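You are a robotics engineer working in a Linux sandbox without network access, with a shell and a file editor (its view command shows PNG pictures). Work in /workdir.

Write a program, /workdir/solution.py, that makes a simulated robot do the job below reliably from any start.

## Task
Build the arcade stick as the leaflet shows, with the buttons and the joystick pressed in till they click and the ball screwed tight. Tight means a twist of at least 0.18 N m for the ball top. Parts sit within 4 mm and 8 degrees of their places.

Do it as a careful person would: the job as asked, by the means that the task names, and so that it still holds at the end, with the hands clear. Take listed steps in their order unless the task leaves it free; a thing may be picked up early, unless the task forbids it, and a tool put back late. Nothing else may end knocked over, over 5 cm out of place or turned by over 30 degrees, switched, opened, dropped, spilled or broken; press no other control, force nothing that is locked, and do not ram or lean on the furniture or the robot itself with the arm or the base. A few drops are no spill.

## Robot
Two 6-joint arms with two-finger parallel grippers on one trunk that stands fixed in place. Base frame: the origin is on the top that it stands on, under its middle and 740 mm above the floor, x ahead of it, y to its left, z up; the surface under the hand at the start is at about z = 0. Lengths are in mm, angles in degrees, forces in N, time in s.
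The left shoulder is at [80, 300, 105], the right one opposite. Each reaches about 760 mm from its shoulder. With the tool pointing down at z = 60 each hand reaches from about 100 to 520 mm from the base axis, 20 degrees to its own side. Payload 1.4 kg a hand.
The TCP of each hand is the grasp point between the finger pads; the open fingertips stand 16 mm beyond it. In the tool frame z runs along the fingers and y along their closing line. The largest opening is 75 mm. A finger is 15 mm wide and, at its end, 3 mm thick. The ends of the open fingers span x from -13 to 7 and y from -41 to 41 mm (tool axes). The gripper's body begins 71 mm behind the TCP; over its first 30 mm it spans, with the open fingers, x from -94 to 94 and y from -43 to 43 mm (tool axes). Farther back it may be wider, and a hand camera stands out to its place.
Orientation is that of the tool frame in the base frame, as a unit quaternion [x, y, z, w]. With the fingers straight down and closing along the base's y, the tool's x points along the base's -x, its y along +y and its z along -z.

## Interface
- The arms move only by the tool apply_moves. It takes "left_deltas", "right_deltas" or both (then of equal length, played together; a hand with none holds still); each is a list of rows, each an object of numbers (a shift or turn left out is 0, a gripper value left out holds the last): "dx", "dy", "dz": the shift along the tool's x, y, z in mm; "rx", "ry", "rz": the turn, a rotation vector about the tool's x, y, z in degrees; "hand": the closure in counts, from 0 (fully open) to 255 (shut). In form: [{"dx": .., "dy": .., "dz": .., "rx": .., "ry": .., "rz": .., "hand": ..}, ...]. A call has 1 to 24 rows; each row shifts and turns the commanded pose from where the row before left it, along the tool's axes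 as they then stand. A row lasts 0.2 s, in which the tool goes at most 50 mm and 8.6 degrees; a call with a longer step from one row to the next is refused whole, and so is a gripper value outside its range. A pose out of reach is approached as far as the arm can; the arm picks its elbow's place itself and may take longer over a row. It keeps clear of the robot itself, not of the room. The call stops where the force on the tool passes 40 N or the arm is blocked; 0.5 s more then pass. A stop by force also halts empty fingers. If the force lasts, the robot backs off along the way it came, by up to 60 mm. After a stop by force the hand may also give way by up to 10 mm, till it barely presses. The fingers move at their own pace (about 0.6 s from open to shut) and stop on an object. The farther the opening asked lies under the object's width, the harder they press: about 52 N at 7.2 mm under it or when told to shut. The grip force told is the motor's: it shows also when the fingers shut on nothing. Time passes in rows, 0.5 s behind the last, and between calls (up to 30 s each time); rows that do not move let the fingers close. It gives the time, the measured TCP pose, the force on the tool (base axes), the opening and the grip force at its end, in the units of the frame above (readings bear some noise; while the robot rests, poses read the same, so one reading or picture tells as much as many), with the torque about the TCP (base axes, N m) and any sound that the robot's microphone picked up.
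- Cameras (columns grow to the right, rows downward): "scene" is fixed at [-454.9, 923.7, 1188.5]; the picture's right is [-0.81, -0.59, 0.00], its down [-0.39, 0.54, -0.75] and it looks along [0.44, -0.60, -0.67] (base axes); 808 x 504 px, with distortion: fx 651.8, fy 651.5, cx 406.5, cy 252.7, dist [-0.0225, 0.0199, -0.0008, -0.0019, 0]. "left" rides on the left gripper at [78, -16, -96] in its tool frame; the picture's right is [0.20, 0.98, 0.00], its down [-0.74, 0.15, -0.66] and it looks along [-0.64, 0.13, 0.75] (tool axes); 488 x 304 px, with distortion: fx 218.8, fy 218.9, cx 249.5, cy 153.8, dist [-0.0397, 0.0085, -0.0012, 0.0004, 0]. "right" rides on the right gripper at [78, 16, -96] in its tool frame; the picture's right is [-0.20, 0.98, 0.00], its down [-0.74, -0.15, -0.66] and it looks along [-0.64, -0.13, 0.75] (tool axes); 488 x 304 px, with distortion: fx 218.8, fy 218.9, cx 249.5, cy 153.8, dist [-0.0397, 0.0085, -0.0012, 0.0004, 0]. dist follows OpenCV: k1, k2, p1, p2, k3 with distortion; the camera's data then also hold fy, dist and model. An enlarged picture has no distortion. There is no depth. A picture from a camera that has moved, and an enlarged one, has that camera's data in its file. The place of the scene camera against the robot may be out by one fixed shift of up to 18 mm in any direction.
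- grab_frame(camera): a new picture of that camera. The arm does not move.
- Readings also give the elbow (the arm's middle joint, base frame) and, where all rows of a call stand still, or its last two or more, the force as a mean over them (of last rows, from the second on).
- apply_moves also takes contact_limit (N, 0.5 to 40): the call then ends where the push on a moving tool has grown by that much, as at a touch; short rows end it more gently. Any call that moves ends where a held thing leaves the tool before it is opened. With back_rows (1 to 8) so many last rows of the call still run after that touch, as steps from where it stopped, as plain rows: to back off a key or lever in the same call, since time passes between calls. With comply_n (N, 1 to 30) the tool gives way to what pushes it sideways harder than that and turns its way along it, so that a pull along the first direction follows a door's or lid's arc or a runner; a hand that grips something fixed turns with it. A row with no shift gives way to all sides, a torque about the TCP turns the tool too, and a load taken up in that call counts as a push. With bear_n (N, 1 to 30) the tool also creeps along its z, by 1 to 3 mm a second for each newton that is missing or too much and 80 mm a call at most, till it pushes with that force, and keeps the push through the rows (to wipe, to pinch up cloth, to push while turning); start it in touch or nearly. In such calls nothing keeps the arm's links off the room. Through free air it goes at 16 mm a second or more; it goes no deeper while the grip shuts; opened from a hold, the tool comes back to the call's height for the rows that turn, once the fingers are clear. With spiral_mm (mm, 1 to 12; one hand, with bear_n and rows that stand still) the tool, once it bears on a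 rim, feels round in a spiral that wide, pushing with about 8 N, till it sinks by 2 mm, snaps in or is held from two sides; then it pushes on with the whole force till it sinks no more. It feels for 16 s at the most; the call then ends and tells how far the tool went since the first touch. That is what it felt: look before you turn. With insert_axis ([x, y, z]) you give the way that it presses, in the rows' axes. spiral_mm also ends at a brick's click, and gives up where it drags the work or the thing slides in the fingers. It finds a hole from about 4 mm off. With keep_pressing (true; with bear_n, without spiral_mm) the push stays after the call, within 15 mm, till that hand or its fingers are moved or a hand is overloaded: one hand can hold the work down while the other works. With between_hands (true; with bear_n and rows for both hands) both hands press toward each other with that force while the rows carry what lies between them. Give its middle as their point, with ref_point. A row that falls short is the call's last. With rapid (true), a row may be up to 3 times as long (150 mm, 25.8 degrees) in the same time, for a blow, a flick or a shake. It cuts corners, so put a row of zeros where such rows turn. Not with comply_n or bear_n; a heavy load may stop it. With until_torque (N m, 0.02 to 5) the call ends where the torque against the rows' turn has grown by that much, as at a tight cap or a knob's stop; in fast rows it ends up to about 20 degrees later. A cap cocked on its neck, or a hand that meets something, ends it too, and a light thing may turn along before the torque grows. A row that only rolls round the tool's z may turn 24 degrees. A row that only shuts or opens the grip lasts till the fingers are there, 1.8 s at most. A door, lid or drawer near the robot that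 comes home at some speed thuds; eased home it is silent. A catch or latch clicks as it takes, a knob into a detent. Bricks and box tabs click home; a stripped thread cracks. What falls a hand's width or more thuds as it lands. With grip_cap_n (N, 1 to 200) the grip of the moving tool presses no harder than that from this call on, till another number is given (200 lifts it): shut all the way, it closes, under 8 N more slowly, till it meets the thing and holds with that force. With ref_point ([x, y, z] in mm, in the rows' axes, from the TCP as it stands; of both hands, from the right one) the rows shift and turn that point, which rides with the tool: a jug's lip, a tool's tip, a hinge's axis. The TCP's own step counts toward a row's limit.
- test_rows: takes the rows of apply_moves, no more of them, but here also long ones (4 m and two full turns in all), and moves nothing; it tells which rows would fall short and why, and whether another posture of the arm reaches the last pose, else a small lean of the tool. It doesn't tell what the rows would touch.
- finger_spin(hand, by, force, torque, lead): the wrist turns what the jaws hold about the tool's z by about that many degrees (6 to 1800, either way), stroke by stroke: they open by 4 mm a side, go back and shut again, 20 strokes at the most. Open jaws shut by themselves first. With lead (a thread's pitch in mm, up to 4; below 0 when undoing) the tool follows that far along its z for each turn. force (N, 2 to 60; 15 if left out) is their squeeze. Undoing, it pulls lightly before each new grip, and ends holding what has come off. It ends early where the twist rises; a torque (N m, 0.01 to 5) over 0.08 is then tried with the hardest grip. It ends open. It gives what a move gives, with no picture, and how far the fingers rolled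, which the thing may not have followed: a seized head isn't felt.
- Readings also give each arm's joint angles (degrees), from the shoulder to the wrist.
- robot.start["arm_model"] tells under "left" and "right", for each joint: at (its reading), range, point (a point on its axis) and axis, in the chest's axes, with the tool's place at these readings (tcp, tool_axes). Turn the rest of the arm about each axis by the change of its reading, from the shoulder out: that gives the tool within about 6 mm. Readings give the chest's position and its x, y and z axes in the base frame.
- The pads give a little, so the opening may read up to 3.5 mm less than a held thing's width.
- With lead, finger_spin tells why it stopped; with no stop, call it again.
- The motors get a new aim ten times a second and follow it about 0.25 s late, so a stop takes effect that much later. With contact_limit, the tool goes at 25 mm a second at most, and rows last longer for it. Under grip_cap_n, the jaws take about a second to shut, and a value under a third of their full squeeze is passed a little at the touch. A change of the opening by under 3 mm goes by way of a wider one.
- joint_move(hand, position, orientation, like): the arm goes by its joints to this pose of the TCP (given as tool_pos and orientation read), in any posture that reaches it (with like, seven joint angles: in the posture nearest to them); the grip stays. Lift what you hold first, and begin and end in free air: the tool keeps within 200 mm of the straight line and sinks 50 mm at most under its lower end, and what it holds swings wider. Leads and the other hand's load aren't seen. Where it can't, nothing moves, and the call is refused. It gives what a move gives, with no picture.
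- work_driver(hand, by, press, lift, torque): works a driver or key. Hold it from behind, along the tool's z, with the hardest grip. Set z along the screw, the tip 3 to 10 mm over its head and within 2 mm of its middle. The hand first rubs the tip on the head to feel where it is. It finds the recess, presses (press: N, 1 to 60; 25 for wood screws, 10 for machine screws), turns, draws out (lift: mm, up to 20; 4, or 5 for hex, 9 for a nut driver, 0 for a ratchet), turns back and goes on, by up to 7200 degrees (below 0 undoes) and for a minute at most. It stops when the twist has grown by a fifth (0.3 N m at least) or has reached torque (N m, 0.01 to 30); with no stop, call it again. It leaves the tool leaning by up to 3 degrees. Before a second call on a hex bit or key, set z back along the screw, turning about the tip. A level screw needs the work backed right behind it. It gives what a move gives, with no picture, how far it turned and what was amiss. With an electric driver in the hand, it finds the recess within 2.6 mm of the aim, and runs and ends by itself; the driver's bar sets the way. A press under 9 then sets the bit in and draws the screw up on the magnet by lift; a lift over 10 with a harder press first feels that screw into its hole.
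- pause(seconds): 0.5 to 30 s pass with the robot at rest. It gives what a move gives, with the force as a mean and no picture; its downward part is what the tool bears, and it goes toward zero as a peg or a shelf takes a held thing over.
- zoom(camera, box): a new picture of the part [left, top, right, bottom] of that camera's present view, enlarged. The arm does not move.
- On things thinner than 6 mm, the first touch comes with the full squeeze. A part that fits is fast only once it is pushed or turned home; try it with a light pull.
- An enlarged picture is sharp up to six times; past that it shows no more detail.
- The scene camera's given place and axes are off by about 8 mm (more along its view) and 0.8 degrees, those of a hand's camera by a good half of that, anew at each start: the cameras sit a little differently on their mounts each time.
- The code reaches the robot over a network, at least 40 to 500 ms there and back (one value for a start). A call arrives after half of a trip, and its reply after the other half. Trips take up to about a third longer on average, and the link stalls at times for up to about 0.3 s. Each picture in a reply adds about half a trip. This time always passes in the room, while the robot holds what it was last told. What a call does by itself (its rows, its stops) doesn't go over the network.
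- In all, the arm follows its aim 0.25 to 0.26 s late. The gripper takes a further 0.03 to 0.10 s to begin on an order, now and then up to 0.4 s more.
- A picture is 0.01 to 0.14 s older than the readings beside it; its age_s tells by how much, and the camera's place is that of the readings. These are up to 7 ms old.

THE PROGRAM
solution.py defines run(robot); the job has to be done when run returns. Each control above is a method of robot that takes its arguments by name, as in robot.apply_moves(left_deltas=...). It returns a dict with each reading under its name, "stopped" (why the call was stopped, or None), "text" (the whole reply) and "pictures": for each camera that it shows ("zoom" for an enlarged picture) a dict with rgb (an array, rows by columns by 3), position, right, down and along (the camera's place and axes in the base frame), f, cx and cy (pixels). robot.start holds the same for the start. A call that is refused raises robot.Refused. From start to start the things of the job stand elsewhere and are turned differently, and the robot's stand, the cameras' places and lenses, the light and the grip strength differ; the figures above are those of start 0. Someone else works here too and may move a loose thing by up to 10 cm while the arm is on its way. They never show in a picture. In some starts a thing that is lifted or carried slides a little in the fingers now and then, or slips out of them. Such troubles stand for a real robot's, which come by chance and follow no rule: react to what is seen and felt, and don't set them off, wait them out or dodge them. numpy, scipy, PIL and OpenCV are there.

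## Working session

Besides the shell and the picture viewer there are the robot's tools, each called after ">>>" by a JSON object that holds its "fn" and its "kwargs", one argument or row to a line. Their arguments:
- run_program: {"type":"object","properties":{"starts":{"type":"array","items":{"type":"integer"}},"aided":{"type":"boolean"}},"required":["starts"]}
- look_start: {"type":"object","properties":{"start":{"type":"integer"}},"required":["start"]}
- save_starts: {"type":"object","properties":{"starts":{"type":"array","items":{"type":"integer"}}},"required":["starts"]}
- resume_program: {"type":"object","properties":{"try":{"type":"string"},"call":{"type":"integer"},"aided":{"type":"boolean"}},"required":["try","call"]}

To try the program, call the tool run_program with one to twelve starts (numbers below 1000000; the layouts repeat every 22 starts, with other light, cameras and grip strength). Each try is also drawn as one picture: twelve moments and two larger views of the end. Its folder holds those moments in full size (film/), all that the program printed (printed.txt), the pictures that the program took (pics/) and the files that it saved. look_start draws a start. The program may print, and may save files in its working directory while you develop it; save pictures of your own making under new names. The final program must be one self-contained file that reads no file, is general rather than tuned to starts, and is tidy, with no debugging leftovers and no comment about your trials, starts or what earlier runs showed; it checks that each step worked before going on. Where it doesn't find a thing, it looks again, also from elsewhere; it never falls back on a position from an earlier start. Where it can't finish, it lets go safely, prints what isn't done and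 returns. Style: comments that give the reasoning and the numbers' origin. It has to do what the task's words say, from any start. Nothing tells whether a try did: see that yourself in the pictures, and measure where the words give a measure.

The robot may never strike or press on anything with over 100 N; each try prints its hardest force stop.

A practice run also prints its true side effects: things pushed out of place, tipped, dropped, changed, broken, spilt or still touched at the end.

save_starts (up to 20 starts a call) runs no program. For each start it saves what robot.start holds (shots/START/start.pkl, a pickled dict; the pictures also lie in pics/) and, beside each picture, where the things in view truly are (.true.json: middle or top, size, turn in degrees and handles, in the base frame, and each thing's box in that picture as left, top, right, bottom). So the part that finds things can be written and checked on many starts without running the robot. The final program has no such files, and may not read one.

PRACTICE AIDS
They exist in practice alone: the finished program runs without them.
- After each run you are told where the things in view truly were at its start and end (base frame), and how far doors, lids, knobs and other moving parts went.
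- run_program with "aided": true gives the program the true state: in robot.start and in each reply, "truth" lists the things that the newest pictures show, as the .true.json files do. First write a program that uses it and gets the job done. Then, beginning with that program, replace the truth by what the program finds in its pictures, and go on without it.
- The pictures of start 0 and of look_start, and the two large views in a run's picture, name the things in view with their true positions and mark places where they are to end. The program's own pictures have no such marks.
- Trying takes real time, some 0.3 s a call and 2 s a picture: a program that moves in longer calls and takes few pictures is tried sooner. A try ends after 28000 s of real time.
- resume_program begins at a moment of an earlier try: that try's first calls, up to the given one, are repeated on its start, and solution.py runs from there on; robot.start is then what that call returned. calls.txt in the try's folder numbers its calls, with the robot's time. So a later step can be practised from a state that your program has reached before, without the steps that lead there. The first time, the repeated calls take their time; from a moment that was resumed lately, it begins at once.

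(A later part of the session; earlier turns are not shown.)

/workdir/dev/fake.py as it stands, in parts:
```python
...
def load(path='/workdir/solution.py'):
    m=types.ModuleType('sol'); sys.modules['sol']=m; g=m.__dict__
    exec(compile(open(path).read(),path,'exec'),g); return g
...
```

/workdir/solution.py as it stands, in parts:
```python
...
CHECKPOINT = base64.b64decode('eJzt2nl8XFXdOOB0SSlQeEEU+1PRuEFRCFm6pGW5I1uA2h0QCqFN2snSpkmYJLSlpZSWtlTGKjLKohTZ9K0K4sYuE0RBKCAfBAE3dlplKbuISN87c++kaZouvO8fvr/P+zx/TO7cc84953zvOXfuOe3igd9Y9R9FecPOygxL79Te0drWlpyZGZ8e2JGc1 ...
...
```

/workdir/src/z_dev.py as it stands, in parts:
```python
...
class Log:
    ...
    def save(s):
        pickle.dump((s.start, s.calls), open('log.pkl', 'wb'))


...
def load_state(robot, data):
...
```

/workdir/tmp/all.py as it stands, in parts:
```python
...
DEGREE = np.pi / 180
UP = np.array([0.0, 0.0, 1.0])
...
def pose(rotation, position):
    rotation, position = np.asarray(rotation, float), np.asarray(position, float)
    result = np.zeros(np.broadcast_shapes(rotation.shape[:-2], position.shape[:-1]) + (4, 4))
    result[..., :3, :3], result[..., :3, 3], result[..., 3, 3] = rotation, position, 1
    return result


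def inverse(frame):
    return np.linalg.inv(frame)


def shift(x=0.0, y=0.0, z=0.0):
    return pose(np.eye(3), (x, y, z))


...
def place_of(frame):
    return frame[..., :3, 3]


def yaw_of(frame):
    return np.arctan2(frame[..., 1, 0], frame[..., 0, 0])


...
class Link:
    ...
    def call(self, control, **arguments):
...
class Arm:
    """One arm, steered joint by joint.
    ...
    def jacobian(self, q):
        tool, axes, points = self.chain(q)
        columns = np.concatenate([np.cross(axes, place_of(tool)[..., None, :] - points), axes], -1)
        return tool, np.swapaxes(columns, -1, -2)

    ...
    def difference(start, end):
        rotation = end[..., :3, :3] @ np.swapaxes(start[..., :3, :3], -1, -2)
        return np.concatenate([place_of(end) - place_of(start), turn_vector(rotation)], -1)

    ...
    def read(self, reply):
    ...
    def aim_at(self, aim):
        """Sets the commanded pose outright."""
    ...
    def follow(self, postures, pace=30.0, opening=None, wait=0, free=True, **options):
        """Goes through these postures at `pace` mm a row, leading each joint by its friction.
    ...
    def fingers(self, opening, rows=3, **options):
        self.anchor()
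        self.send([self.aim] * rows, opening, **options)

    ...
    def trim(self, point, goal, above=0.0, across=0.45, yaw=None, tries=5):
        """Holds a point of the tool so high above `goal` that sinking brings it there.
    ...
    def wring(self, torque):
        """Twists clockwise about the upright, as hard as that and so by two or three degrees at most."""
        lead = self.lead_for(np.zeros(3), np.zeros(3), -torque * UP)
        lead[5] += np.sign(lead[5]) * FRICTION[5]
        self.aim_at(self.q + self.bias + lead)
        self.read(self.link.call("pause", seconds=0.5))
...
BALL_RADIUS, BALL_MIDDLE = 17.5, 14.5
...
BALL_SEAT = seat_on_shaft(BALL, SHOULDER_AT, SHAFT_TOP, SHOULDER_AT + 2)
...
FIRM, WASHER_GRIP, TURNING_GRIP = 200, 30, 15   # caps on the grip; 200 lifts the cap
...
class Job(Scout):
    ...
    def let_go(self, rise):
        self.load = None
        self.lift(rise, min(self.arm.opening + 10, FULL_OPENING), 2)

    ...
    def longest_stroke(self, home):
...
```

```bash
cd /workdir; cat src/z_dev.py dev/main.py dev/build.py dev/m4.py dev/fk.sh; cat dev/fake.py
```

```text
# ================================================================ development only
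import base64, io, pickle, sys, time, traceback, zlib
np.set_printoptions(precision=1, suppress=True, linewidth=220)


class Log:
    def __init__(s, robot, start=None):
        s.r = robot; s.start = start or robot.start; s.Refused = robot.Refused; s.calls = []; s.t = 0; s.truth = {}; s.base = 0

    def __getattr__(s, n):
        def f(**k):
            try:
                r = getattr(s.r, n)(**k)
            except s.r.Refused as e:
                s.calls.append((n, k, str(e))); raise
            s.t = r.get('time_s', s.t)
            c = dict(r)
            if 'pictures' in c:
                c['pictures'] = {a: dict(p, rgb=cv2.imencode('.png', np.ascontiguousarray(p['rgb']))[1]) for a, p in c['pictures'].items() if n in ('zoom', 'grab_frame')}
            s.calls.append((n, k, c))
            snd = [l for l in r['text'].split('\n') if not l.startswith(('time_s', 'left_', 'right_', 'chest', 'taken', 'truth')) and 'allow a turn' not in l]
            if n not in ('zoom', 'grab_frame') and (snd or r['stopped']):
                print(f'   [{s.base + len(s.calls)}] {n}:', ' | '.join(snd)[:200])
            return r
        return f

    def save(s):
        pickle.dump((s.start, s.calls), open('log.pkl', 'wb'))


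def shared(robot):
    g = globals()
    table = {n: g[n] for n in g if isinstance(g[n], type) and g[n].__module__ == Job.__module__}
    table.update({k.name: k for k in KINDS}, robot=robot)
    return table


def dump_state(job, extra=None):
    names = {id(v): k for k, v in shared(job.link.robot).items()}

    class P(pickle.Pickler):
        def persistent_id(s, o):
            return names.get(id(o), 'none' if isinstance(o, View) else None)
    f = io.BytesIO()
    start = {k: v for k, v in job.link.robot.start.items() if k != 'pictures'}
    start['pictures'] = {k: dict(p, rgb=np.zeros_like(p['rgb']) + 128) for k, p in job.link.robot.start['pictures'].items() if k != 'scene'}
    keep = job.link.start; job.link.start = start
    P(f).dump((start, job, extra, job.link.robot.base + len(job.link.robot.calls)))
    job.link.start = keep
    return zlib.compress(f.getvalue())


def load_state(robot, data):
    table = shared(robot)

    class U(pickle.Unpickler):
        def persistent_load(s, k):
            return table.get(k)
    robot.start, job, extra, robot.base = U(io.BytesIO(zlib.decompress(data))).load()
    return job, extra


def checkpoint(job, name, extra=None):
    n = job.link.robot.base + len(job.link.robot.calls)
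    open(f'ck_{n:04d}_{name}.bin', 'wb').write(dump_state(job, extra))


def dev_note(self, what, *a):
    head = f'{self.link.robot.t:6.1f} [{self.link.robot.base + len(self.link.robot.calls)}] {what}'
    if a and isinstance(a[0], View):
        v, f, was = a
        d = Arm.difference(was, f.pose)
        print(head, '%.2f n %d' % (f.support, f.count), d * [1, 1, 1, 57.3, 57.3, 57.3])
    elif a and np.shape(a[0]) == (6,):
        print(head, a[0] * [1, 1, 1, 57.3, 57.3, 57.3], *a[1:], 'F', self.arm.force)
    else:
        print(head, *a)


Scout.note = dev_note
real_run = run
def run(robot):
    robot = Log(robot); t0 = time.process_time()
    try:
        real_run(robot)
    except Exception:
        traceback.print_exc(file=sys.stdout)
    finally:
        print('cpu', round(time.process_time() - t0)); robot.save()
import glob,sys,base64
src='\n\n'.join(open(f).read().strip('\n')+'\n' for f in sorted(glob.glob('/workdir/src/[a-y]_*.py')))
if len(sys.argv)>1 and sys.argv[1]!='final':
    src+=open('/workdir/src/z_dev.py').read()
    ck=base64.b64encode(open(sys.argv[2],'rb').read()).decode() if len(sys.argv)>2 else ''
    src+='\nCHECKPOINT = base64.b64decode(%r)\n'%ck+open(sys.argv[1]).read()
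else:
    src=''.join(l for l in src.splitlines(True) if not l.rstrip().endswith('# dev'))
open('/workdir/solution.py','w').write(src)
compile(src,'solution.py','exec')
def old_state(robot):
    old, extra = load_state(robot, CHECKPOINT)
    job = Job(robot)
    for a, o in zip(job.arms, old.arms):
        a.__dict__.update({k: v for k, v in o.__dict__.items() if k != 'robot'})
    b = job.bench; b.case, b.filled, b.case_known = old.bench.case, old.bench.filled, True
    b.loose = [Part(p.kind, p.frame, 1.0) for p in old.bench.loose]; b.unnoticed *= 0.1
    job.calibrated = job.arms
    return job

def tell(job, name, what=''):
    r = job.link.call('grab_frame', camera=job.arm.side)
    for t in r.get('truth', []):
        if name in t['name'] or 'case' in t['name']:
            print('      true', what, t['name'], t['centre'], t['yaw'], t['tilt'], t['foot_top_z'])

real_tighten = Job.tighten
def tighten(job):
    tell(job, 'ball')
    ok = real_tighten(job)
    tell(job, 'ball')
    if ok:
        arm = job.arm
        for torque in (0.5, 0.5, 0.6, 0.6, 0.7, 0.7, 0.8, 0.8, 1.0, 1.0, 1.2, 1.2, 1.5, 1.5):
            before = arm.tool; arm.wring(torque)
            print('more', torque, round(-yaw_of(arm.tool @ inverse(before)) / DEGREE, 2), np.round(arm.torque, 2).tolist(), arm.opening); tell(job, 'ball')
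            if 'crack' in job.link.heard: break
    return ok
Job.tighten = tighten

def run(robot):
    robot = Log(robot)
    try:
        job = old_state(robot)
        for seat in SEATS[job.bench.filled:]:
            job.fetch(seat); job.insert(seat); checkpoint(job, 'in'); tell(job, seat.kind.name); job.fasten(seat)
        job.withdraw()
    except Exception:
        traceback.print_exc(file=sys.stdout)
    finally:
        robot.save()
#!/bin/bash
# usage: fk.sh "layout seed opts" ...
cd /workdir; i=0
printf '%s\n' "$@" | OMP_NUM_THREADS=1 OPENBLAS_NUM_THREADS=1 xargs -P2 -I{} sh -c 'python3 dev/fake.py {} > "tmp/fake/$(echo {} | tr " " _).txt" 2>&1'
for a in "$@"; do grep -E -- "${PAT:-^The|Giving|Error|File|RESULT|put down|dev:|WORLD}" "tmp/fake/$(echo $a | tr ' ' _).txt" | cut -c1-170; done
"""A toy world with its own renderer, for catching slips of the pen and trying the recovery paths.
usage: fake.py layout seed [drop=p] [move=p] [slide=p] [tumble=p]"""
import sys,types,pickle,os,time,numpy as np,cv2
def load(path='/workdir/solution.py'):
    m=types.ModuleType('sol'); sys.modules['sol']=m; g=m.__dict__
    exec(compile(open(path).read(),path,'exec'),g); return g
G=load(); globals().update({k:v for k,v in G.items() if not k.startswith('__')})
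TRUTH=pickle.load(open('/workdir/tmp/truth.pkl','rb')); NAMED={k.name:k for k in KINDS}
def kind_of(t): return NAMED.get(t['name'].replace('arcade ','').replace('small ','').replace(' unit',''))
class Thing:
    def __init__(s,kind,frame): s.kind,s.frame,s.seat,s.fast,s.turned=kind,frame,None,False,0.
class Fake:
    class Refused(Exception): pass
    def __init__(s,layout,seed,**p):
        s.p=p; s.rng=r=np.random.default_rng(seed); s.start=pickle.load(open(f'/workdir/shots/{layout}/start.pkl','rb')); s.start.pop('truth',None)
        s.arms={x:Arm(s,x) for x in('left','right')}; s.t=0; s.heard=''
        for a in s.arms.values():
            a.errors=USUAL_ERRORS+r.normal(size=(3,6))*ERROR_SPREAD*0.6; a.mount=a.given_mount@twist(r.normal(size=6)*([3]*3+[.4*DEGREE]*3))
            a.aim=a.q.copy(); a.thing=None; a.want=75; a.cap=200
        T=TRUTH[layout]; c=[t for t in T if 'case' in t['name']][0]; s.case=upright(*c['centre'][:2],52,c['yaw']*DEGREE)
        s.things=[Thing(kind_of(t),upright(*t['centre'][:2],14*(kind_of(t) is WASHER),t['yaw']*DEGREE)) for t in T if kind_of(t)]
    def tool(s,a,q=None): return a.tool_for(a.q if q is None else q,a.way)
    def reply(s,stopped=None,**more):
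        r=dict(stopped=stopped,time_s=s.t,text=('heard: '+s.heard if s.heard else '')+(stopped or '') or 'time_s',heard=s.heard or None,**more); s.heard=''
        for x,a in s.arms.items():
            T=a.nominal(a.q); j=np.zeros(7); j[a.used]=np.degrees(a.q)
            r.update({x+'_tool_pos':place_of(T).round(1),x+'_orientation':Rotation.from_matrix(T[:3,:3]).as_quat().round(3),x+'_joint angles':j.round(1),x+'_opening':a.opening,x+'_force':np.zeros(3),x+'_torque':np.zeros(3)})
        return r
    def ik(s,a,T):
        q=a.aim.copy()
        for _ in range(8):
            F,J=a.jacobian(q); q=q+np.linalg.lstsq(J,a.difference(F,T),rcond=None)[0]
        return q
    def free_seat(s,th,F,cap):
        for seat in SEATS:
            if seat.kind is th.kind and apart(place_of(F),carry(s.case,[seat.place])[0])<cap and not any(o.seat is seat for o in s.things if o is not th): return seat
    def depth(s,a,q):
        T=s.tool(a,q); th=a.thing
        if th is None:
            tip=carry(T,[TIP])[0]
            for o in s.things:
                if o.seat and o.kind in BUTTON_KINDS and a.opening<5 and apart(tip,place_of(o.frame))<10:
                    return o.frame[2,3]+30-tip[2]
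            return -tip[2]
        F=T@a.held; z=F[2,3]; L=inverse(s.case)@F
        if (np.abs(L[:2,3])>CASE_HALF).any(): return max(-carry(F,np.vstack([p.points for p in th.kind.pieces]))[:,2].min(),-carry(T,[TIP])[0,2])
        if th.seat is None:
            seat=s.free_seat(th,F,1.8 if th.kind is not WASHER else 2.6)
            near=s.free_seat(th,F,12)
            if seat and L[2,3]-seat.place[2]<seat.entry: th.seat=seat
            else: return (near.place[2]+near.entry if near else 0)-L[2,3]
        up=L[2,3]-th.seat.place[2]
        if up>th.seat.entry+1 and th.turned<.5: th.seat=None; return -1
        return (6-th.turned/(2*np.pi) if th.kind is BALL else 0 if th.fast else 2)-up
    def step(s,a):
        q=np.clip(a.q,a.aim-FRICTION*.95,a.aim+FRICTION*.95); th=a.thing; stop=None
        if th and th.kind is BALL and th.seat:
            d=-yaw_of(s.tool(a,q)@inverse(s.tool(a)))
            if th.turned+d>12*np.pi: th.fast=True; th.turned=12*np.pi; return 'torque' if d>2*DEGREE and a.cap<100 else None
            th.turned+=d
        lever=a.levers(TIP)[1][1,2]; pen=s.depth(a,q)
        if pen>0 or (th and th.kind is BALL and th.seat and th.turned>.5): q[1]+=pen/lever
        if pen>7:
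            for o in s.things:
                if o.seat in SNAP_SEATS and not o.fast and apart(carry(s.tool(a),[TIP])[0],place_of(o.frame))<10: o.fast=True; s.heard+='snap'; o.frame=shift(z=-2)@o.frame
        a.way=np.clip(a.way+(q-a.q)/(0.2*DEGREE),-1,1); moved=length(place_of(s.tool(a,q))-place_of(s.tool(a))); a.q=q
        if th:
            if not th.seat and moved>15:
                if s.rng.random()<s.p.get('slide',0)/15:
                    P=shift(*carry(a.held,[th.kind.grip*UP])[0]); a.held=P@twist(np.array([s.rng.normal()*1.5,0,s.rng.uniform(0,4),0,s.rng.normal()*.1,0]))@inverse(P)@a.held; print('WORLD: slide')
                if s.rng.random()<s.p.get('drop',0)/15:
                    th.frame=s.tool(a)@a.held; a.thing=None; a.opening=0.; s.fall(th,25); s.heard+='thud'; return 'the held thing left the tool'
            th.frame=s.tool(a)@a.held
        elif moved>15 and s.rng.random()<s.p.get('move',0)/30:
            free=[o for o in s.things if not o.seat]
            if s.rng.random()<.3:
                new=shift(*s.rng.uniform(-20,20,2))@s.case@upright(0,0,0,s.rng.normal()*.1); print('WORLD: case moved')
                for o in s.things:
                    if o.seat: o.frame=new@inverse(s.case)@o.frame
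                s.case=new
            elif free:
                o=min(free,key=lambda o:length(place_of(o.frame)-place_of(s.tool(a))))
                for _ in range(50):
                    F=shift(*s.rng.uniform(-70,70,2))@o.frame
                    if s.room(o,F): o.frame=F; print('WORLD: moved',o.kind.name,place_of(F)); break
    def room(s,o,F): return all(apart(place_of(F),place_of(x.frame))>52 for x in s.things if x is not o) and (np.abs((inverse(s.case)@F)[:2,3])>CASE_HALF+40).any() and 100<F[0,3]<490
    def fall(s,th,scatter=0):
        F=th.frame
        if th.seat:
            h=6-th.turned/(2*np.pi) if th.kind is BALL else 2*(th.seat in SNAP_SEATS and not th.fast)
            th.frame=upright(*carry(s.case,[th.seat.place])[0]+h*UP,yaw_of(F) if th.kind is not JOYSTICK else yaw_of(s.case)); return
        m=middle_of(th.kind,F); tilt=tilt_of(F); yaw=np.arctan2(F[1,2],F[0,2]) if tilt>.6 else yaw_of(F)
        if scatter:
            for _ in range(200):
                n=m+np.r_[s.rng.normal(size=2)*scatter,0]; L=carry(inverse(s.case),[n])[0]; scatter*=1.03
                if s.room(th,shift(*n)) or ((np.abs(L[:2])<CASE_HALF-20).all() and min(apart(L,np.array(x.place)) for x in SEATS)>45): break
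            m=n; yaw=s.rng.uniform(0,6.3); tilt=s.rng.choice([1.5,1.5,3.1]) if s.rng.random()<s.p.get('tumble',0) else 0
        floor=52*(np.abs(carry(inverse(s.case),[m])[0,:2])<CASE_HALF).all()
        tilt,h=min([(0,th.kind.height/2),*th.kind.fallen],key=lambda e:abs(e[0]-tilt)+(e[0]==0)*(.1 if th.kind is not SLEEVE else .6))
        th.frame=resting(th.kind,[m[0],m[1],floor+h],yaw,tilt); print('WORLD: rests',th.kind.name,middle_of(th.kind,th.frame),round(tilt/DEGREE),round(yaw/DEGREE))
    def grip(s,a):
        if a.thing and a.want>a.thing.kind.width: th=a.thing; a.thing=None; s.fall(th)
        if a.thing: return
        for o in sorted(s.things,key=lambda o:-o.kind.width):
            if a.want<o.kind.width<a.opening+2:
                L=inverse(s.tool(a))@o.frame; c=carry(L,np.linspace(0,o.kind.height,9)[:,None]*UP); c=c[length(c-[0,0,8]).argmin()]
                if abs(c[0])<9 and abs(c[1])<(a.opening-o.kind.width)/2+1 and -8<c[2]<16.5:
                    a.thing=o; a.held=shift(y=-c[1]*(not o.seat))@L; a.opening=o.kind.width-1.5; return
        a.opening=a.want
    def apply_moves(s,left_deltas=None,right_deltas=None,**k):
        a=s.arms['left' if left_deltas else 'right']; a.cap=k.get('grip_cap_n',a.cap); rows=left_deltas or right_deltas; assert len(rows)<=24; s.t+=.8
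        for r in rows:
            d=np.array([r['dx'],r['dy'],r['dz'],*np.radians([r['rx'],r['ry'],r['rz']])]); assert length(d[:3])<=50 and length(d[3:])<=8.6*DEGREE
            a.aim=s.ik(a,a.nominal(a.aim)@twist(d)); s.t+=.2
            if 'hand' in r: a.want=75*(1-r['hand']/255); s.grip(a)
            stop=s.step(a)
            if stop: a.aim=a.q.copy(); return s.reply(stop)
        return s.reply()
    def joint_move(s,hand,position,orientation):
        a=s.arms[hand]; s.t+=1.3
        for a.aim in np.linspace(a.aim,s.ik(a,pose(Rotation.from_quat(orientation).as_matrix(),position)),9)[1:]: s.step(a)
        return s.reply()
    def pause(s,seconds): s.t+=seconds+.5; return s.reply()
    def render(s,side,box=None):
        a=s.arms[side]; p=dict(s.start['pictures'][side],rgb=np.full((304,488,3),128,np.uint8))
        if box:
            k=488/(box[2]-box[0]); p.update(f=p['f']*k,fy=p['f']*k,cx=(p['cx']-box[0])*k,cy=(p['cy']-box[1])*k,dist=np.zeros(5))
        v=View(p,a); im=np.full((608,976,3),190,np.uint8)
        def paint(P,c):
            if (v.depth(P)>5).all(): cv2.fillConvexPoly(im,((np.clip(v.hull(P)[1],-3000,3000)*2+.5)*8).round().astype(np.int32),tuple(float(x) for x in np.ones(3)*c*200),shift=3)
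        def draw(o):
            for i,pc in sorted(enumerate(seated_pieces(o.seat) if o.seat and o is not a.thing else o.kind.pieces),key=lambda e:e[1].points[:,2].min()+100*(e[1].faces is not None)):
                if pc.faces is not None and unit(carry(inverse(o.frame),[v.eye])[0]-pc.points[0])@pc.faces<.3: continue
                if o.seat and pc.tint is None: continue
                paint(carry(o.frame,pc.points),np.array(COLOURS[o.kind.colour]) if o.kind.colour else .1 if pc.tint is DARK else [.55,.8,.35,.4][i])
        order=sorted(s.things,key=lambda o:-length(middle_of(o.kind,o.frame)-v.eye)+(1000*(SEATS.index(o.seat)-9) if o.seat in SEATS[10:] else 0))
        low=[o for o in order if o.frame[2,3]<20 and not o.seat and o is not a.thing]
        for o in low: draw(o)
        paint(case_body(s.case),.5); paint(case_body(s.case)[1::2],.75)
        for i,pc in enumerate(label_pieces()): paint(carry(s.case,pc.points),.12 if not i else np.array(COLOURS[['red','yellow','green','blue'][i-1]]))
        for seat in SNAP_SEATS: paint(carry(s.case,hole_piece(seat).points),.08)
        for o in order:
            if o not in low and o is not a.thing: draw(o)
        if a.thing: draw(a.thing)
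        for pc in hand_pieces(a.opening): paint(carry(v.tool,pc.points),.07)
        p['rgb']=np.clip(cv2.resize(im,(488,304),interpolation=cv2.INTER_AREA)+s.rng.normal(size=(304,488,3))*1.5,0,255).astype(np.uint8); s.t+=.4
        return p
    def grab_frame(s,camera): return s.reply(pictures={camera:s.render(camera)})
    def zoom(s,camera,box): return s.reply(pictures={'zoom':s.render(camera,box)})
if __name__=='__main__':
    os.makedirs('/workdir/tmp/fake',exist_ok=True); os.chdir('/workdir/tmp/fake'); G['checkpoint']=lambda *a:None
    w=Fake(int(sys.argv[1]),int(sys.argv[2]),**{a.split('=')[0]:float(a.split('=')[1]) for a in sys.argv[3:]})
    G['run'](w)
    print('RESULT',sys.argv[1:],'t',round(w.t),[o.kind.name for o in w.things if not(o.fast or o.seat in(WASHER_SEAT,SLEEVE_SEAT))])
```

```bash
cd /workdir; cat runs/020_start1/printed.txt | cut -c1-200 | tail -130; cat dev/lib.py dev/replay.py
```

```text
   0.0 [386] --- dust washer left 0.4 True [269.6 183.4  15. ] pitch 0
 692.0 [389] seen [0.4 1.7 0. ] 2.3
 702.0 [393] gripped [ 0.4  0.4  0.9 -0.   0.1 -0.2] 36.2 F [-0.8  0.2  1.7]
 705.0 [395] held 0.95 n 41 [-1.4 -0.4 -0.4 -0.7  0.7  0. ]
 705.0 [395] case [-0.3 -0.2 -0.7  0.2 -0.3  0. ] F [-2.5  2.1 -1.8]
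 707.8 [397] held 0.88 n 53 [-0.4 -0.1  0.5 -0.1  0.2 -0. ]
 707.8 [397] case [-0.  -0.3  0.4  0.1 -0.1  0.1] F [ 2.5 -1.   0.7]
 707.8 [397] seen [ 0.6 -0.3 50.5 -0.4 -0.2  0.4] F [ 2.5 -1.   0.7]
 716.1 [403] trimmed [ 0.1 -0.2 46.8  0.1  0.6  0.4] F [-0.6  0.1 -0.3]
 718.6 [405] sunk [-0.   0.5 31.8  2.2  2.1  0.5] F [-1.6  1.   1. ]
      true  arcade stick case [325.0, -27.0, 26.0] -89.0 0 [0.0, 52.0]
      true  dust washer [314.0, 62.0, 55.0] -101.0 0 [54.0, 56.0]
 721.4 [408] case [-0.1  1.5 -1.2  0.3  0.1  0.1] F [-3.1  1.1 -2. ]
 721.4 [408] seated 0.95 n 91 [ 0.1  0.4  0.3  0.1 -0.2  0.1]
 721.4 [408] --- shaft sleeve left 1.7 True [ 198.2 -116.    15.5] pitch 6
 731.7 [412] seen [0.1 0.4 0. ] 2.3
 746.0 [420] gripped [ 0.5  0.6 -1.1  0.3  0.4  0.2] 14.3 F [-0.9  2.5 -0. ]
 751.5 [422] held 1.00 n 18 [-0.1 -0.1 -1.5 -0.3 -0.1 -0. ]
 751.5 [422] case [0.3 0.7 0.8 0.1 0.1 0.1] F [ 2.3 -1.9  1.7]
 754.1 [424] held 1.00 n 29 [-0.   0.1  0.   0.8  1.3 -0. ]
 754.1 [424] case [0.5 0.9 0.3 0.1 0.1 0.2] F [ 2.3 -2.9  0.7]
 754.1 [424] seen [ 0.5  1.2 46.7  1.4 -1.6 -0.2] F [ 2.3 -2.9  0.7]
 762.4 [430] trimmed [-1.   0.4 46.3  1.3 -1.3 -0.2] F [-0.5  0.2 -0.3]
 765.0 [432] sunk [-0.4  0.5 29.6  2.8 -3.8 -0.1] F [-0.8  0.6  0.1]
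      true  arcade stick case [325.0, -27.0, 26.0] -89.0 0 [0.0, 52.0]
      true  shaft sleeve [314.0, 61.0, 72.0] 104.0 0 [56.0, 87.0]
 767.8 [435] case [-0.6  0.7 -0.4  0.1  0.3 -0.1] F [-2.7  1.8 -1.1]
 767.8 [435] seated 0.96 n 55 [ 0.1 -0.2  0.4  0.1  0.   0. ]
 767.8 [435] --- ball top left 1.0 True [111.5 169.7  16. ] pitch 6
 772.4 [438] seen [0.1 1.7 0. ] 2.1
 778.9 [440] gripped [ 0.1 -0.8 -1.3  0.3  0.4  0. ] 32.2 F [0.5 0.1 5.1]
 782.7 [442] held 0.76 n 26 [ 1.9  1.1 -1.8 -0.2  0.5 -0. ]
 782.7 [442] case [ 0.2  0.2 -0.3  0.3 -0.   0.1] F [-2.5  1.6 -1.5]
 785.3 [444] held 0.76 n 41 [-0.7 -0.2  0.8 -0.   0.1  0. ]
 785.3 [444] case [ 0.   0.2  0.6  0.1 -0.   0. ] F [ 2.5 -1.5  0.3]
 785.3 [444] seen [ 0.2 -0.3 14.7  0.3  0.2  0.3] F [ 2.5 -1.5  0.3]
 785.3 [444] trimmed [ 0.2 -0.3 14.7  0.3  0.2  0.3] F [ 2.5 -1.5  0.3]
 788.5 [446] sunk [1.1 0.8 3.7 2.3 0.7 0.2] F [-1.7  2.   1.5]
   [447] apply_moves: stopped in row 3 (left hand): the torque grew by the amount asked; the commanded pose is now the measured one
 789.9 [447] stroke the left arm was stopped: stopped in row 3 (left hand): the torque grew by the amount asked; the commanded pose is now the measured one
 793.5 [450] pulled 0 rose 2.00535233819123 [ 0.8 -0.6 -0.7]
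      true  arcade stick case [325.0, -27.0, 26.0] -89.0 0 [0.0, 52.0]
      true  ball top [314.0, 61.0, 109.0] 33.0 0 [93.0, 125.0]
 797.7 [454] case [0.2 0.6 0.2 0.1 0.4 0.2] F [-1.6  0.8 -1.7]
 797.7 [454] seated 0.74 n 59 [ 1.   0.9  3.6 -0.2  0.2  0.1]
 824.7 [464] stroke [ 2.   1.3 -1.5  0.   0.   0. ] 235 235 [-0.2 -0.1  0.1] 33.2 F [ 1.3 -1.5  1.5]
 848.8 [470] stroke [ 1.   0.9 -1.6  0.   0.   0. ] 235 470 [-0.2 -0.1  0.1] 33.1 F [-0.1 -2.2 -0.1]
 871.3 [476] stroke [ 0.8  1.1 -1.2  0.   0.   0. ] 235 705 [-0.1 -0.   0. ] 33.5 F [ 1.2 -1.9  0.6]
 895.6 [482] stroke [ 1.1  1.  -1.9  0.   0.   0. ] 235 940 [-0.2 -0.1  0.1] 33.5 F [ 0.2 -0.9  0.2]
 922.3 [490] stroke [ 0.5  0.7 -0.9  0.   0.   0. ] 235 1175 [-0.2 -0.1  0. ] 33.2 F [ 1.3 -1.3  0.8]
 949.8 [500] stroke [ 0.8  1.1 -1.4  0.   0.   0. ] 235 1410 [-0.2 -0.1  0.1] 33.2 F [-0.3 -2.   0.7]
   [511] apply_moves: stopped in row 3 (left hand): the torque grew by the amount asked; the commanded pose is now the measured one
 972.6 [511] stroke the left arm was stopped: stopped in row 3 (left hand): the torque grew by the amount asked; the commanded pose is now the measured one
 973.8 [512] stroke [-0.1 -0.1 -0.   0.   0.   0. ] 5 1460 [0.1 0.2 0.1] 32.8 F [1.3 0.6 0. ]
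      true  arcade stick case [325.0, -27.0, 26.0] -89.0 0 [0.0, 52.0]
      true  ball top [314.0, 61.0, 105.0] 61.0 0 [89.0, 121.0]
 978.5 [516] wrung 1.53 [0.3 0.5 0. ] 32.3
 981.0 [518] wrung 1.62 [0.2 0.4 0. ] 32.3
 983.6 [520] wrung 1.77 [0.3 0.5 0.1] 32.2
 986.0 [522] wrung 1.62 [0.3 0.5 0.1] 32.2
 988.6 [524] wrung 1.66 [0.3 0.5 0.1] 32.2
 991.1 [526] wrung 1.44 [0.3 0.5 0.1] 32.2
 993.6 [528] wrung 1.47 [0.3 0.5 0. ] 32.2
 996.2 [530] wrung 1.57 [0.4 0.5 0.1] 32.3
 998.8 [532] wrung 1.49 [0.3 0.4 0.1] 32.3
1001.3 [534] wrung 1.55 [0.4 0.4 0. ] 32.3
1003.8 [536] wrung 1.55 [0.3 0.4 0.1] 32.3
1006.4 [538] wrung 1.33 [0.5 0.5 0.1] 32.3
      true  arcade stick case [325.0, -27.0, 26.0] -89.0 0 [0.0, 52.0]
      true  ball top [314.0, 61.0, 105.0] 41.0 0 [89.0, 121.0]
1025.6 [545] stroke [ 0.7  1.  -1.5  0.   0.   0. ] 235 1695 [-0.2 -0.1  0.1] 33.4 F [ 0.8 -1.6 -0.1]
1052.8 [553] stroke [ 1.1  1.2 -1.3  0.   0.   0. ] 235 1930 [-0.1  0.   0.1] 33.5 F [ 2.3 -1.8 -0.2]
      true  arcade stick case [325.0, -27.0, 26.0] -89.0 0 [0.0, 52.0]
      true  ball top [314.0, 61.0, 104.0] -69.0 0 [88.0, 120.0]
1057.4 [557] wrung 1.79 [-0.5 -0.1  0. ] 33.0
1060.0 [559] wrung 1.56 [-0.5 -0.2  0. ] 33.0
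1062.5 [561] wrung 1.5 [-0.5 -0.1  0.1] 33.0
1065.1 [563] wrung 0.39 [-0.4 -0.1  0. ] 33.0
1067.6 [565] wrung 0.06 [-0.3 -0.1  0.1] 33.0
      true  arcade stick case [325.0, -27.0, 26.0] -89.0 0 [0.0, 52.0]
      true  ball top [314.0, 61.0, 104.0] -74.0 0 [88.0, 120.0]
more 0.5 0.14 [-0.26, -0.07, 0.02] 33.0
      true  arcade stick case [325.0, -27.0, 26.0] -89.0 0 [0.0, 52.0]
      true  ball top [314.0, 61.0, 104.0] -74.0 0 [88.0, 120.0]
more 0.5 0.04 [-0.23, -0.1, 0.0] 33.0
      true  arcade stick case [325.0, -27.0, 26.0] -89.0 0 [0.0, 52.0]
      true  ball top [314.0, 61.0, 104.0] -74.0 0 [88.0, 120.0]
more 0.6 -0.0 [-0.23, -0.1, 0.05] 33.0
      true  arcade stick case [325.0, -27.0, 26.0] -89.0 0 [0.0, 52.0]
      true  ball top [314.0, 61.0, 104.0] -74.0 0 [88.0, 120.0]
more 0.6 0.0 [-0.16, -0.05, 0.04] 33.0
      true  arcade stick case [325.0, -27.0, 26.0] -89.0 0 [0.0, 52.0]
      true  ball top [314.0, 61.0, 104.0] -74.0 0 [88.0, 120.0]
more 0.7 0.21 [-0.26, -0.09, 0.12] 33.0
      true  arcade stick case [325.0, -27.0, 26.0] -89.0 0 [0.0, 52.0]
      true  ball top [314.0, 61.0, 104.0] -74.0 0 [88.0, 120.0]
more 0.7 0.0 [-0.26, -0.12, 0.08] 33.0
      true  arcade stick case [325.0, -27.0, 26.0] -89.0 0 [0.0, 52.0]
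      true  ball top [314.0, 61.0, 104.0] -74.0 0 [88.0, 120.0]
more 0.8 0.0 [-0.24, -0.04, 0.06] 33.0
      true  arcade stick case [325.0, -27.0, 26.0] -89.0 0 [0.0, 52.0]
      true  ball top [314.0, 61.0, 104.0] -74.0 0 [88.0, 120.0]
more 0.8 -0.01 [-0.23, -0.05, 0.06] 33.0
      true  arcade stick case [325.0, -27.0, 26.0] -89.0 0 [0.0, 52.0]
      true  ball top [314.0, 61.0, 104.0] -74.0 0 [88.0, 120.0]
more 1.0 0.0 [-0.23, -0.03, 0.06] 33.0
      true  arcade stick case [325.0, -27.0, 26.0] -89.0 0 [0.0, 52.0]
      true  ball top [314.0, 61.0, 104.0] -74.0 0 [88.0, 120.0]
more 1.0 0.0 [-0.25, -0.04, 0.04] 33.0
      true  arcade stick case [325.0, -27.0, 26.0] -89.0 0 [0.0, 52.0]
      true  ball top [314.0, 61.0, 104.0] -74.0 0 [88.0, 120.0]
more 1.2 0.07 [-0.31, -0.02, 0.02] 33.0
      true  arcade stick case [325.0, -27.0, 26.0] -89.0 0 [0.0, 52.0]
      true  ball top [314.0, 61.0, 104.0] -74.0 0 [88.0, 120.0]
more 1.2 -0.0 [-0.35, -0.05, 0.03] 33.0
      true  arcade stick case [325.0, -27.0, 26.0] -89.0 0 [0.0, 52.0]
      true  ball top [314.0, 61.0, 104.0] -75.0 0 [88.0, 120.0]
more 1.5 -0.03 [-0.37, -0.01, 0.05] 33.0
      true  arcade stick case [325.0, -27.0, 26.0] -89.0 0 [0.0, 52.0]
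      true  ball top [314.0, 61.0, 104.0] -75.0 0 [88.0, 120.0]
more 1.5 0.06 [-0.35, -0.07, 0.01] 33.0
      true  arcade stick case [325.0, -27.0, 26.0] -89.0 0 [0.0, 52.0]
      true  ball top [314.0, 61.0, 104.0] -75.0 0 [88.0, 120.0]
1118.7 [611] case [ 0.2  0.3  0.7  0.3 -0.1  0.1] F [ 1.3 -1.4  1.4]
1118.7 [611] seated 0.87 n 59 [-0.2 -0.4 -0.8  0.1 -0.   0.1]
import glob,pickle,json,sys,time
_src=''.join(open(f).read() for f in sorted(glob.glob('/workdir/src/[a-y]_*.py')))
open('/workdir/tmp/all.py','w').write(_src)
exec(compile(_src,'/workdir/tmp/all.py','exec'))
np.set_printoptions(precision=2,suppress=True,linewidth=200)
class Dummy:
    def __init__(s,start): s.start=start
class Fixed:
    q=way=None; opening=75
    def __init__(s,p): s.mount=np.eye(4); s.T=camera_pose(p)
    def tool_for(s,*a): return s.T
def show(v,k=1,gain=200): return cv2.resize(np.clip(v.image*gain,0,255).astype(np.uint8),None,fx=k,fy=k,interpolation=cv2.INTER_CUBIC)
def draw(im,v,frame,pieces,k=1,mask=None,col=(0,255,255)):
    P=trace(v,frame,pieces,v.cover() if mask is None else mask)[0]
    for u in v.pixels(carry(frame,P)):
        x,y=((u+.5)*k-.5).round().astype(int)
        if 0<=y<im.shape[0] and 0<=x<im.shape[1]: cv2.circle(im,(x,y),int(k>1.5),col,-1)
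    return im
def sheet(ims,cols,name='tmp/a.png'):
    h=max(i.shape[0] for i in ims); w=max(i.shape[1] for i in ims); W=np.zeros((h*((len(ims)+cols-1)//cols),w*cols,3),np.uint8)
    for n,i in enumerate(ims): W[n//cols*h:n//cols*h+i.shape[0],n%cols*w:n%cols*w+i.shape[1]]=i
    cv2.imwrite(name,W[...,::-1])
"""replay(run): runs the run's own solution.py against its log; hooks get the namespace first."""
import pickle,glob,sys,time,os,cv2,numpy as np
class Done(BaseException): pass
class Replay:
    class Refused(Exception): pass
    def __init__(s,d,stop=None):
        s.start,s.calls=pickle.load(open(d+'/log.pkl','rb')); s.n=0; s.stop=stop
    def __getattr__(s,name):
        def f(**k):
            if s.n>=len(s.calls) or (s.stop and s.n>=s.stop): raise Done()
            n,kk,r=s.calls[s.n]; s.n+=1
            if n!=name: print('DIVERGED at',s.n,n,name); raise Done()
            if isinstance(r,str): raise s.Refused(r)
            r=dict(r)
            if 'pictures' in r: r['pictures']={a:dict(p,rgb=cv2.imdecode(p['rgb'],1)) for a,p in r['pictures'].items()}
            return r
        return f
def replay(d,hook=None,stop=None,quiet=True):
    d=glob.glob(f'/workdir/runs/{d}*')[0]; import types
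    m=types.ModuleType('sol'); sys.modules['sol']=m; g=m.__dict__
    exec(compile(open(d+'/solution.py').read(),d+'/solution.py','exec'),g)
    g['Log'].save=lambda s:None; g['checkpoint']=lambda *a,**k:None
    if quiet: g['print']=lambda *a,**k:None
    r=Replay(d,stop)
    if hook: hook(g,r)
    try: g['run'](r)
    except Done: pass
    return g
def show(v,k=1,gain=200): return cv2.resize(np.clip(v.image*gain,0,255).astype(np.uint8),None,fx=k,fy=k,interpolation=cv2.INTER_CUBIC)
def sheet(ims,cols,name='/workdir/tmp/a.png'):
    h=max(i.shape[0] for i in ims); w=max(i.shape[1] for i in ims); W=np.zeros((h*((len(ims)+cols-1)//cols),w*cols,3),np.uint8)
    for n,i in enumerate(ims): W[n//cols*h:n//cols*h+i.shape[0],n%cols*w:n%cols*w+i.shape[1]]=i
    cv2.imwrite(name,W[...,::-1])
def fits_hook(store,k=1,lo=0,hi=10**9):
    """draws every fit into its picture: green = edge found, magenta = not"""
    def hook(g,r):
        real=g['fit']
        def fit(view,frame,pieces,spread,reach,pivot=None,mask=None):
            f=real(view,frame,pieces,spread,reach,pivot,mask)
            if lo<=r.n<=hi:
                im=store.setdefault((r.n,id(view)),show(view,k))
                P,N,T,W,E=g['trace'](view,f.pose,pieces,view.cover() if mask is None else mask)
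                if len(P)>1:
                    px=view.pixels(g['carry'](f.pose,P)); off,st=g['find_edges'](view,px,N,T,E,2)
                    for u,ok in zip(px,(st>.012)&(abs(off)<1.1)):
                        cv2.circle(im,tuple(((u+.5)*k-.5).round().astype(int).tolist()),1,(0,255,0) if ok else (255,0,255),-1)
            return f
        g['fit']=fit
    return hook
```

```bash
cd /workdir; cat > tmp/w1.py <<'E'
import pickle,numpy as np
exec(open('dev/lib.py').read())
start,calls=pickle.load(open('runs/020_start1/log.pkl','rb'))
class L: pass
l=L(); l.start=start
a=Arm(l,'left')
def ik(T,q):
    for _ in range(8):
        F,J=a.jacobian(q); q=q+np.linalg.lstsq(J,a.difference(F,T),rcond=None)[0]
    return q
for i,(n,k,r) in enumerate(calls):
    if 386+i+1<553: continue
    if n in('joint_move','pause'):
        a.read(r)
        if n=='joint_move': aim=ik(pose(Rotation.from_quat(k['orientation']).as_matrix(),k['position']),a.q)
        print(386+i+1,n[:5],r['time_s'],'q6',round(a.q[5]/DEGREE,2),'lag',(aim-a.q)/DEGREE,'T',a.torque,'F',a.force)
print(calls[-12][0],calls[-12][2]['text'])
print(calls[-11][0],calls[-11][2]['text'])
print(calls[-10][0],calls[-10][2]['text'])
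E
python3 tmp/w1.py
```

```text
556 joint 1056.0 q6 -112.6 lag [ 0.05 -0.11 -0.23  0.06  0.18 -1.94] T [-0.64 -0.34  0.08] F [-0.4  3.2  0.4]
557 pause 1057.4 q6 -113.12 lag [ 0.03 -0.11 -0.22 -0.04  0.15 -1.41] T [-0.45 -0.15  0.03] F [-1.04  1.95 -0.04]
558 joint 1058.5 q6 -114.18 lag [ 0.14 -0.04 -0.2   0.05  0.18 -1.99] T [-0.82 -0.4   0.06] F [-1.5  3.4  0.3]
559 pause 1060.0 q6 -114.59 lag [ 0.13 -0.05 -0.19 -0.03  0.15 -1.57] T [-0.53 -0.19  0.03] F [-1.06  2.83 -0.17]
560 joint 1061.1 q6 -115.62 lag [ 0.23 -0.03 -0.25  0.1   0.16 -1.88] T [-0.9  -0.37  0.05] F [-1.1  3.6 -0.5]
561 pause 1062.5 q6 -116.11 lag [ 0.26 -0.02 -0.25  0.02  0.16 -1.39] T [-0.45 -0.14  0.06] F [-0.66  2.45  0.12]
562 joint 1063.7 q6 -116.29 lag [ 0.25 -0.03 -0.22  0.21  0.15 -1.21] T [-0.44 -0.15  0.1 ] F [-0.7  2.1  0. ]
563 pause 1065.1 q6 -116.51 lag [ 0.26 -0.01 -0.24  0.19  0.2  -0.99] T [-0.37 -0.15  0.04] F [-0.44  1.2   0.09]
564 joint 1066.2 q6 -116.51 lag [ 0.22 -0.05 -0.22  0.25  0.18 -0.99] T [-0.36 -0.12  0.1 ] F [ 0.2  0.4 -0.1]
565 pause 1067.6 q6 -116.58 lag [ 0.23 -0.05 -0.23  0.24  0.19 -0.92] T [-0.3  -0.12  0.06] F [-0.32  1.02  0.17]
566 joint 1068.7 q6 -116.5 lag [ 0.   -0.07 -0.21  0.25  0.15 -0.28] T [-0.26 -0.16  0.04] F [-0.6  0.7  0.7]
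568 joint 1070.5 q6 -116.58 lag [ 0.22 -0.05 -0.23  0.23  0.19 -0.92] T [-0.25 -0.13  0.02] F [0.1 1.2 0.6]
569 pause 1071.9 q6 -116.58 lag [ 0.21 -0.05 -0.23  0.24  0.19 -0.92] T [-0.26 -0.07  0.02] F [-0.56  1.55 -0.06]
571 joint 1073.7 q6 -116.62 lag [ 0.27 -0.04 -0.24  0.23  0.19 -0.88] T [-0.2  -0.09  0.03] F [ 0.6  1.7 -1.4]
572 pause 1075.1 q6 -116.62 lag [ 0.27 -0.04 -0.24  0.23  0.19 -0.88] T [-0.23 -0.1   0.  ] F [-0.13  1.41  0.03]
574 joint 1076.8 q6 -116.62 lag [ 0.36 -0.07 -0.2   0.19  0.21 -0.88] T [-0.24 -0.05  0.  ] F [-0.1  2.  -0.2]
575 pause 1078.2 q6 -116.62 lag [ 0.36 -0.1  -0.17  0.17  0.21 -0.88] T [-0.23 -0.1   0.05] F [0.02 1.49 0.26]
577 joint 1079.9 q6 -116.62 lag [ 0.36 -0.05 -0.23  0.23  0.21 -0.88] T [-0.19 -0.05  0.05] F [-0.4  0.4 -0.3]
578 pause 1081.3 q6 -116.62 lag [ 0.36 -0.05 -0.23  0.23  0.21 -0.88] T [-0.16 -0.05  0.04] F [-0.18  1.36 -0.05]
580 joint 1083.1 q6 -116.72 lag [ 0.44 -0.05 -0.24  0.21  0.22 -0.78] T [-0.27 -0.06  0.07] F [0.  1.4 0.2]
581 pause 1084.5 q6 -116.83 lag [ 0.44 -0.04 -0.24  0.21  0.22 -0.67] T [-0.26 -0.09  0.12] F [-0.15  1.52  0.08]
583 joint 1086.2 q6 -116.83 lag [ 0.42 -0.06 -0.22  0.23  0.23 -0.67] T [-0.26 -0.1   0.09] F [-0.3  1.1 -0.5]
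584 pause 1087.6 q6 -116.83 lag [ 0.42 -0.06 -0.22  0.23  0.23 -0.67] T [-0.26 -0.12  0.08] F [-0.34  1.34 -0.05]
586 joint 1089.3 q6 -116.83 lag [ 0.52 -0.04 -0.22  0.2   0.23 -0.67] T [-0.25 -0.09  0.08] F [-0.5  1.7 -0.2]
587 pause 1090.7 q6 -116.83 lag [ 0.52 -0.04 -0.22  0.2   0.23 -0.67] T [-0.24 -0.04  0.06] F [ 0.53  1.87 -0.24]
589 joint 1092.6 q6 -116.82 lag [ 0.49 -0.08 -0.19  0.18  0.22 -0.68] T [-0.28 -0.07  0.04] F [0.5 0.5 0.1]
590 pause 1094.0 q6 -116.81 lag [ 0.47 -0.08 -0.2   0.18  0.17 -0.69] T [-0.23 -0.05  0.06] F [0.38 1.88 0.21]
592 joint 1095.7 q6 -116.81 lag [ 0.65 -0.06 -0.23  0.19  0.27 -0.69] T [-0.23 -0.03  0.07] F [0.6 1.3 0.5]
593 pause 1097.1 q6 -116.81 lag [ 0.65 -0.06 -0.23  0.19  0.27 -0.69] T [-0.23 -0.03  0.06] F [ 0.42  1.83 -0.1 ]
595 joint 1098.9 q6 -116.81 lag [ 0.65 -0.06 -0.23  0.19  0.27 -0.69] T [-0.2  -0.05  0.07] F [0.7 1.6 0.1]
596 pause 1100.3 q6 -116.81 lag [ 0.65 -0.06 -0.23  0.19  0.27 -0.69] T [-0.25 -0.04  0.04] F [0.2  1.69 0.04]
598 joint 1102.0 q6 -116.84 lag [ 0.75 -0.06 -0.24  0.16  0.23 -0.66] T [-0.24 -0.02  0.02] F [0.1 1.3 0.6]
599 pause 1103.4 q6 -116.84 lag [ 0.73 -0.08 -0.21  0.12  0.18 -0.66] T [-0.31 -0.02  0.02] F [ 0.58  2.47 -0.25]
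601 joint 1105.1 q6 -116.84 lag [ 0.79 -0.06 -0.23  0.17  0.3  -0.66] T [-0.35 -0.02  0.06] F [ 0.8  3.  -1. ]
602 pause 1106.5 q6 -116.84 lag [ 0.79 -0.06 -0.23  0.17  0.3  -0.66] T [-0.35 -0.05  0.03] F [0.52 2.63 0.16]
604 joint 1108.2 q6 -116.78 lag [ 0.97 -0.08 -0.22  0.13  0.32 -0.72] T [-0.34 -0.04  0.06] F [-0.3  3.2  0.6]
605 pause 1109.7 q6 -116.77 lag [ 0.94 -0.08 -0.23  0.13  0.27 -0.73] T [-0.37 -0.01  0.05] F [ 0.49  3.28 -0.2 ]
607 joint 1111.3 q6 -116.81 lag [ 1.   -0.06 -0.24  0.14  0.34 -0.69] T [-0.35 -0.08  0.06] F [-0.3  2.7 -0.6]
608 pause 1112.8 q6 -116.81 lag [ 1.   -0.06 -0.24  0.14  0.34 -0.69] T [-0.35 -0.07  0.01] F [ 0.52  3.08 -0.22]
joint_move time_s: 1108.2
left_tool_pos: [312.1, 58.2, 107.6]
left_orientation: [0.992, 0.124, -0.027, -0.002]
left_force: [-0.3, 3.2, 0.6]
left_torque: [-0.34, -0.04, 0.06]
left_opening: 33.0
left_grasp_force: 54.9
left_joint angles: [49.1, 14.0, 0.0, 92.3, 75.6, 87.5, -116.8]
left_elbow: [115.0, 237.1, 361.0]
right_tool_pos: [234.3, -303.6, 176.7]
right_orientation: [0.009, 0.986, -0.011, 0.167]
right_force: [-0.7, -0.2, -0.2]
right_torque: [0.0, -0.02, 0.04]
right_opening: 0.0
right_grasp_force: 31.6
right_joint angles: [0.0, -27.6, 0.0, 113.2, 75.4, 91.3, 0.7]
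right_elbow: [-42.1, -300.0, 339.0]
chest position: [-0.1, -0.1, 105.0]
chest axes: [[1.0, 0.0, 0.0], [0.0, 1.0, 0.0], [0.0, 0.0, 1.0]]
pause time_s: 1109.7
left_tool_pos: [312.1, 58.2, 107.6]
left_orientation: [0.992, 0.124, -0.027, -0.002]
left_force: [0.0, 2.5, 0.0]
left_mean force: [0.49, 3.28, -0.2]
left_torque: [-0.37, -0.01, 0.05]
left_opening: 33.0
left_grasp_force: 54.6
left_joint angles: [49.1, 14.0, 0.0, 92.3, 75.6, 87.6, -116.8]
left_elbow: [115.0, 237.1, 361.0]
right_tool_pos: [234.3, -303.6, 176.7]
right_orientation: [0.009, 0.986, -0.011, 0.167]
right_force: [0.1, 0.1, -0.7]
right_mean force: [0.08, 0.07, -0.32]
right_torque: [0.0, 0.04, 0.0]
right_opening: 0.0
right_grasp_force: 31.6
right_joint angles: [0.0, -27.6, 0.0, 113.2, 75.4, 91.3, 0.7]
right_elbow: [-42.1, -300.0, 339.0]
chest position: [-0.1, -0.1, 105.0]
chest axes: [[1.0, 0.0, 0.0], [0.0, 1.0, 0.0], [0.0, 0.0, 1.0]]
grab_frame taken
```

```bash
cd /workdir; ls runs/020_start1; cat > dev/m5.py <<'E'
def tell(job, what=''):
    r = job.link.call('grab_frame', camera=job.arm.side)
    print('      true', what, [(t['centre'], t['yaw'], t['tilt']) for t in r.get('truth', []) if 'ball' in t['name'] or 'case' in t['name']])

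def run(robot):
    robot = Log(robot); now = robot.start
    try:
        job, _ = load_state(robot, CHECKPOINT)
        arm = job.arm; arm.read(now); arm.aim = None
        arm.fingers(60, 4)
        home = job.bench.case @ shift(*BALL_SEAT.place) @ shift(z=1.5)
        _, q, middle = job.longest_stroke(home)
        print('range', np.degrees(q[[0, -1], 5]), np.degrees(arm.limits[:, 5]))
        stuck = False
        for stroke in range(4):
            arm.follow(q[np.abs(q - arm.q).sum(1).argmin()::-1], 38.0, 60, 2)
            arm.aim_at(arm.aim); arm.trim(middle, place_of(home) + BALL_MIDDLE * UP, across=0.9)
            arm.fingers(0, 4, grip_cap_n=15)
            for i in range(0, len(q) - 5, 3):
                arm.follow(q[i + 1:i + 4], 20.0, free=False)
                arm.read(job.link.call('pause', seconds=0.5))
                lag = (arm.aim - arm.q - arm.bias) / DEGREE
                print(stroke, i * 5, 'lag', lag, 'T', np.round(arm.torque, 2).tolist())
                if abs(lag[5]) > 2.2 or arm.torque[2] > 0.25:
                    stuck = True; break
            tell(job)
            if stuck: break
        arm.aim_at(arm.q + arm.bias)
        arm.fingers(0, 3, grip_cap_n=FIRM)
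        for torque in (0.2, 0.2, 0.3, 0.3, 0.3, 0.4, 0.4, 0.4, 0.5, 0.5, 0.5, 0.6, 0.6, 0.6, 0.8, 0.8, 0.8, 1.0, 1.0, 1.0, 1.3, 1.3):
            before = arm.tool; arm.wring(torque)
            print('wring', torque, 'gave', round(-yaw_of(arm.tool @ inverse(before)) / DEGREE, 2), 'lag', (arm.aim - arm.q - arm.bias) / DEGREE, 'q6', round(arm.q[5] / DEGREE, 1), np.round(arm.torque, 2).tolist(), arm.opening); tell(job)
            if 'crack' in job.link.heard: break
        arm.aim_at(arm.q + arm.bias)
        job.let_go(40)
    except Exception:
        traceback.print_exc(file=sys.stdout)
    finally:
        robot.save()
E
python3 dev/build.py dev/m5.py $(ls runs/020_start1/ck_*in.bin | tail -1); sed -n 550,556p runs/020_start1/calls.txt | cut -c1-150
```

```text
calls.txt
ck_0406_in.bin
ck_0433_in.bin
ck_0452_in.bin
film
film.png
log.pkl
pics
printed.txt
solution.py
550 1038.4 s pause
551 1041.9 s apply_moves
552 1050.1 s apply_moves
553 1052.8 s apply_moves
554 1053.2 s grab_frame
555 1054.9 s apply_moves
556 1056.0 s joint_move
```

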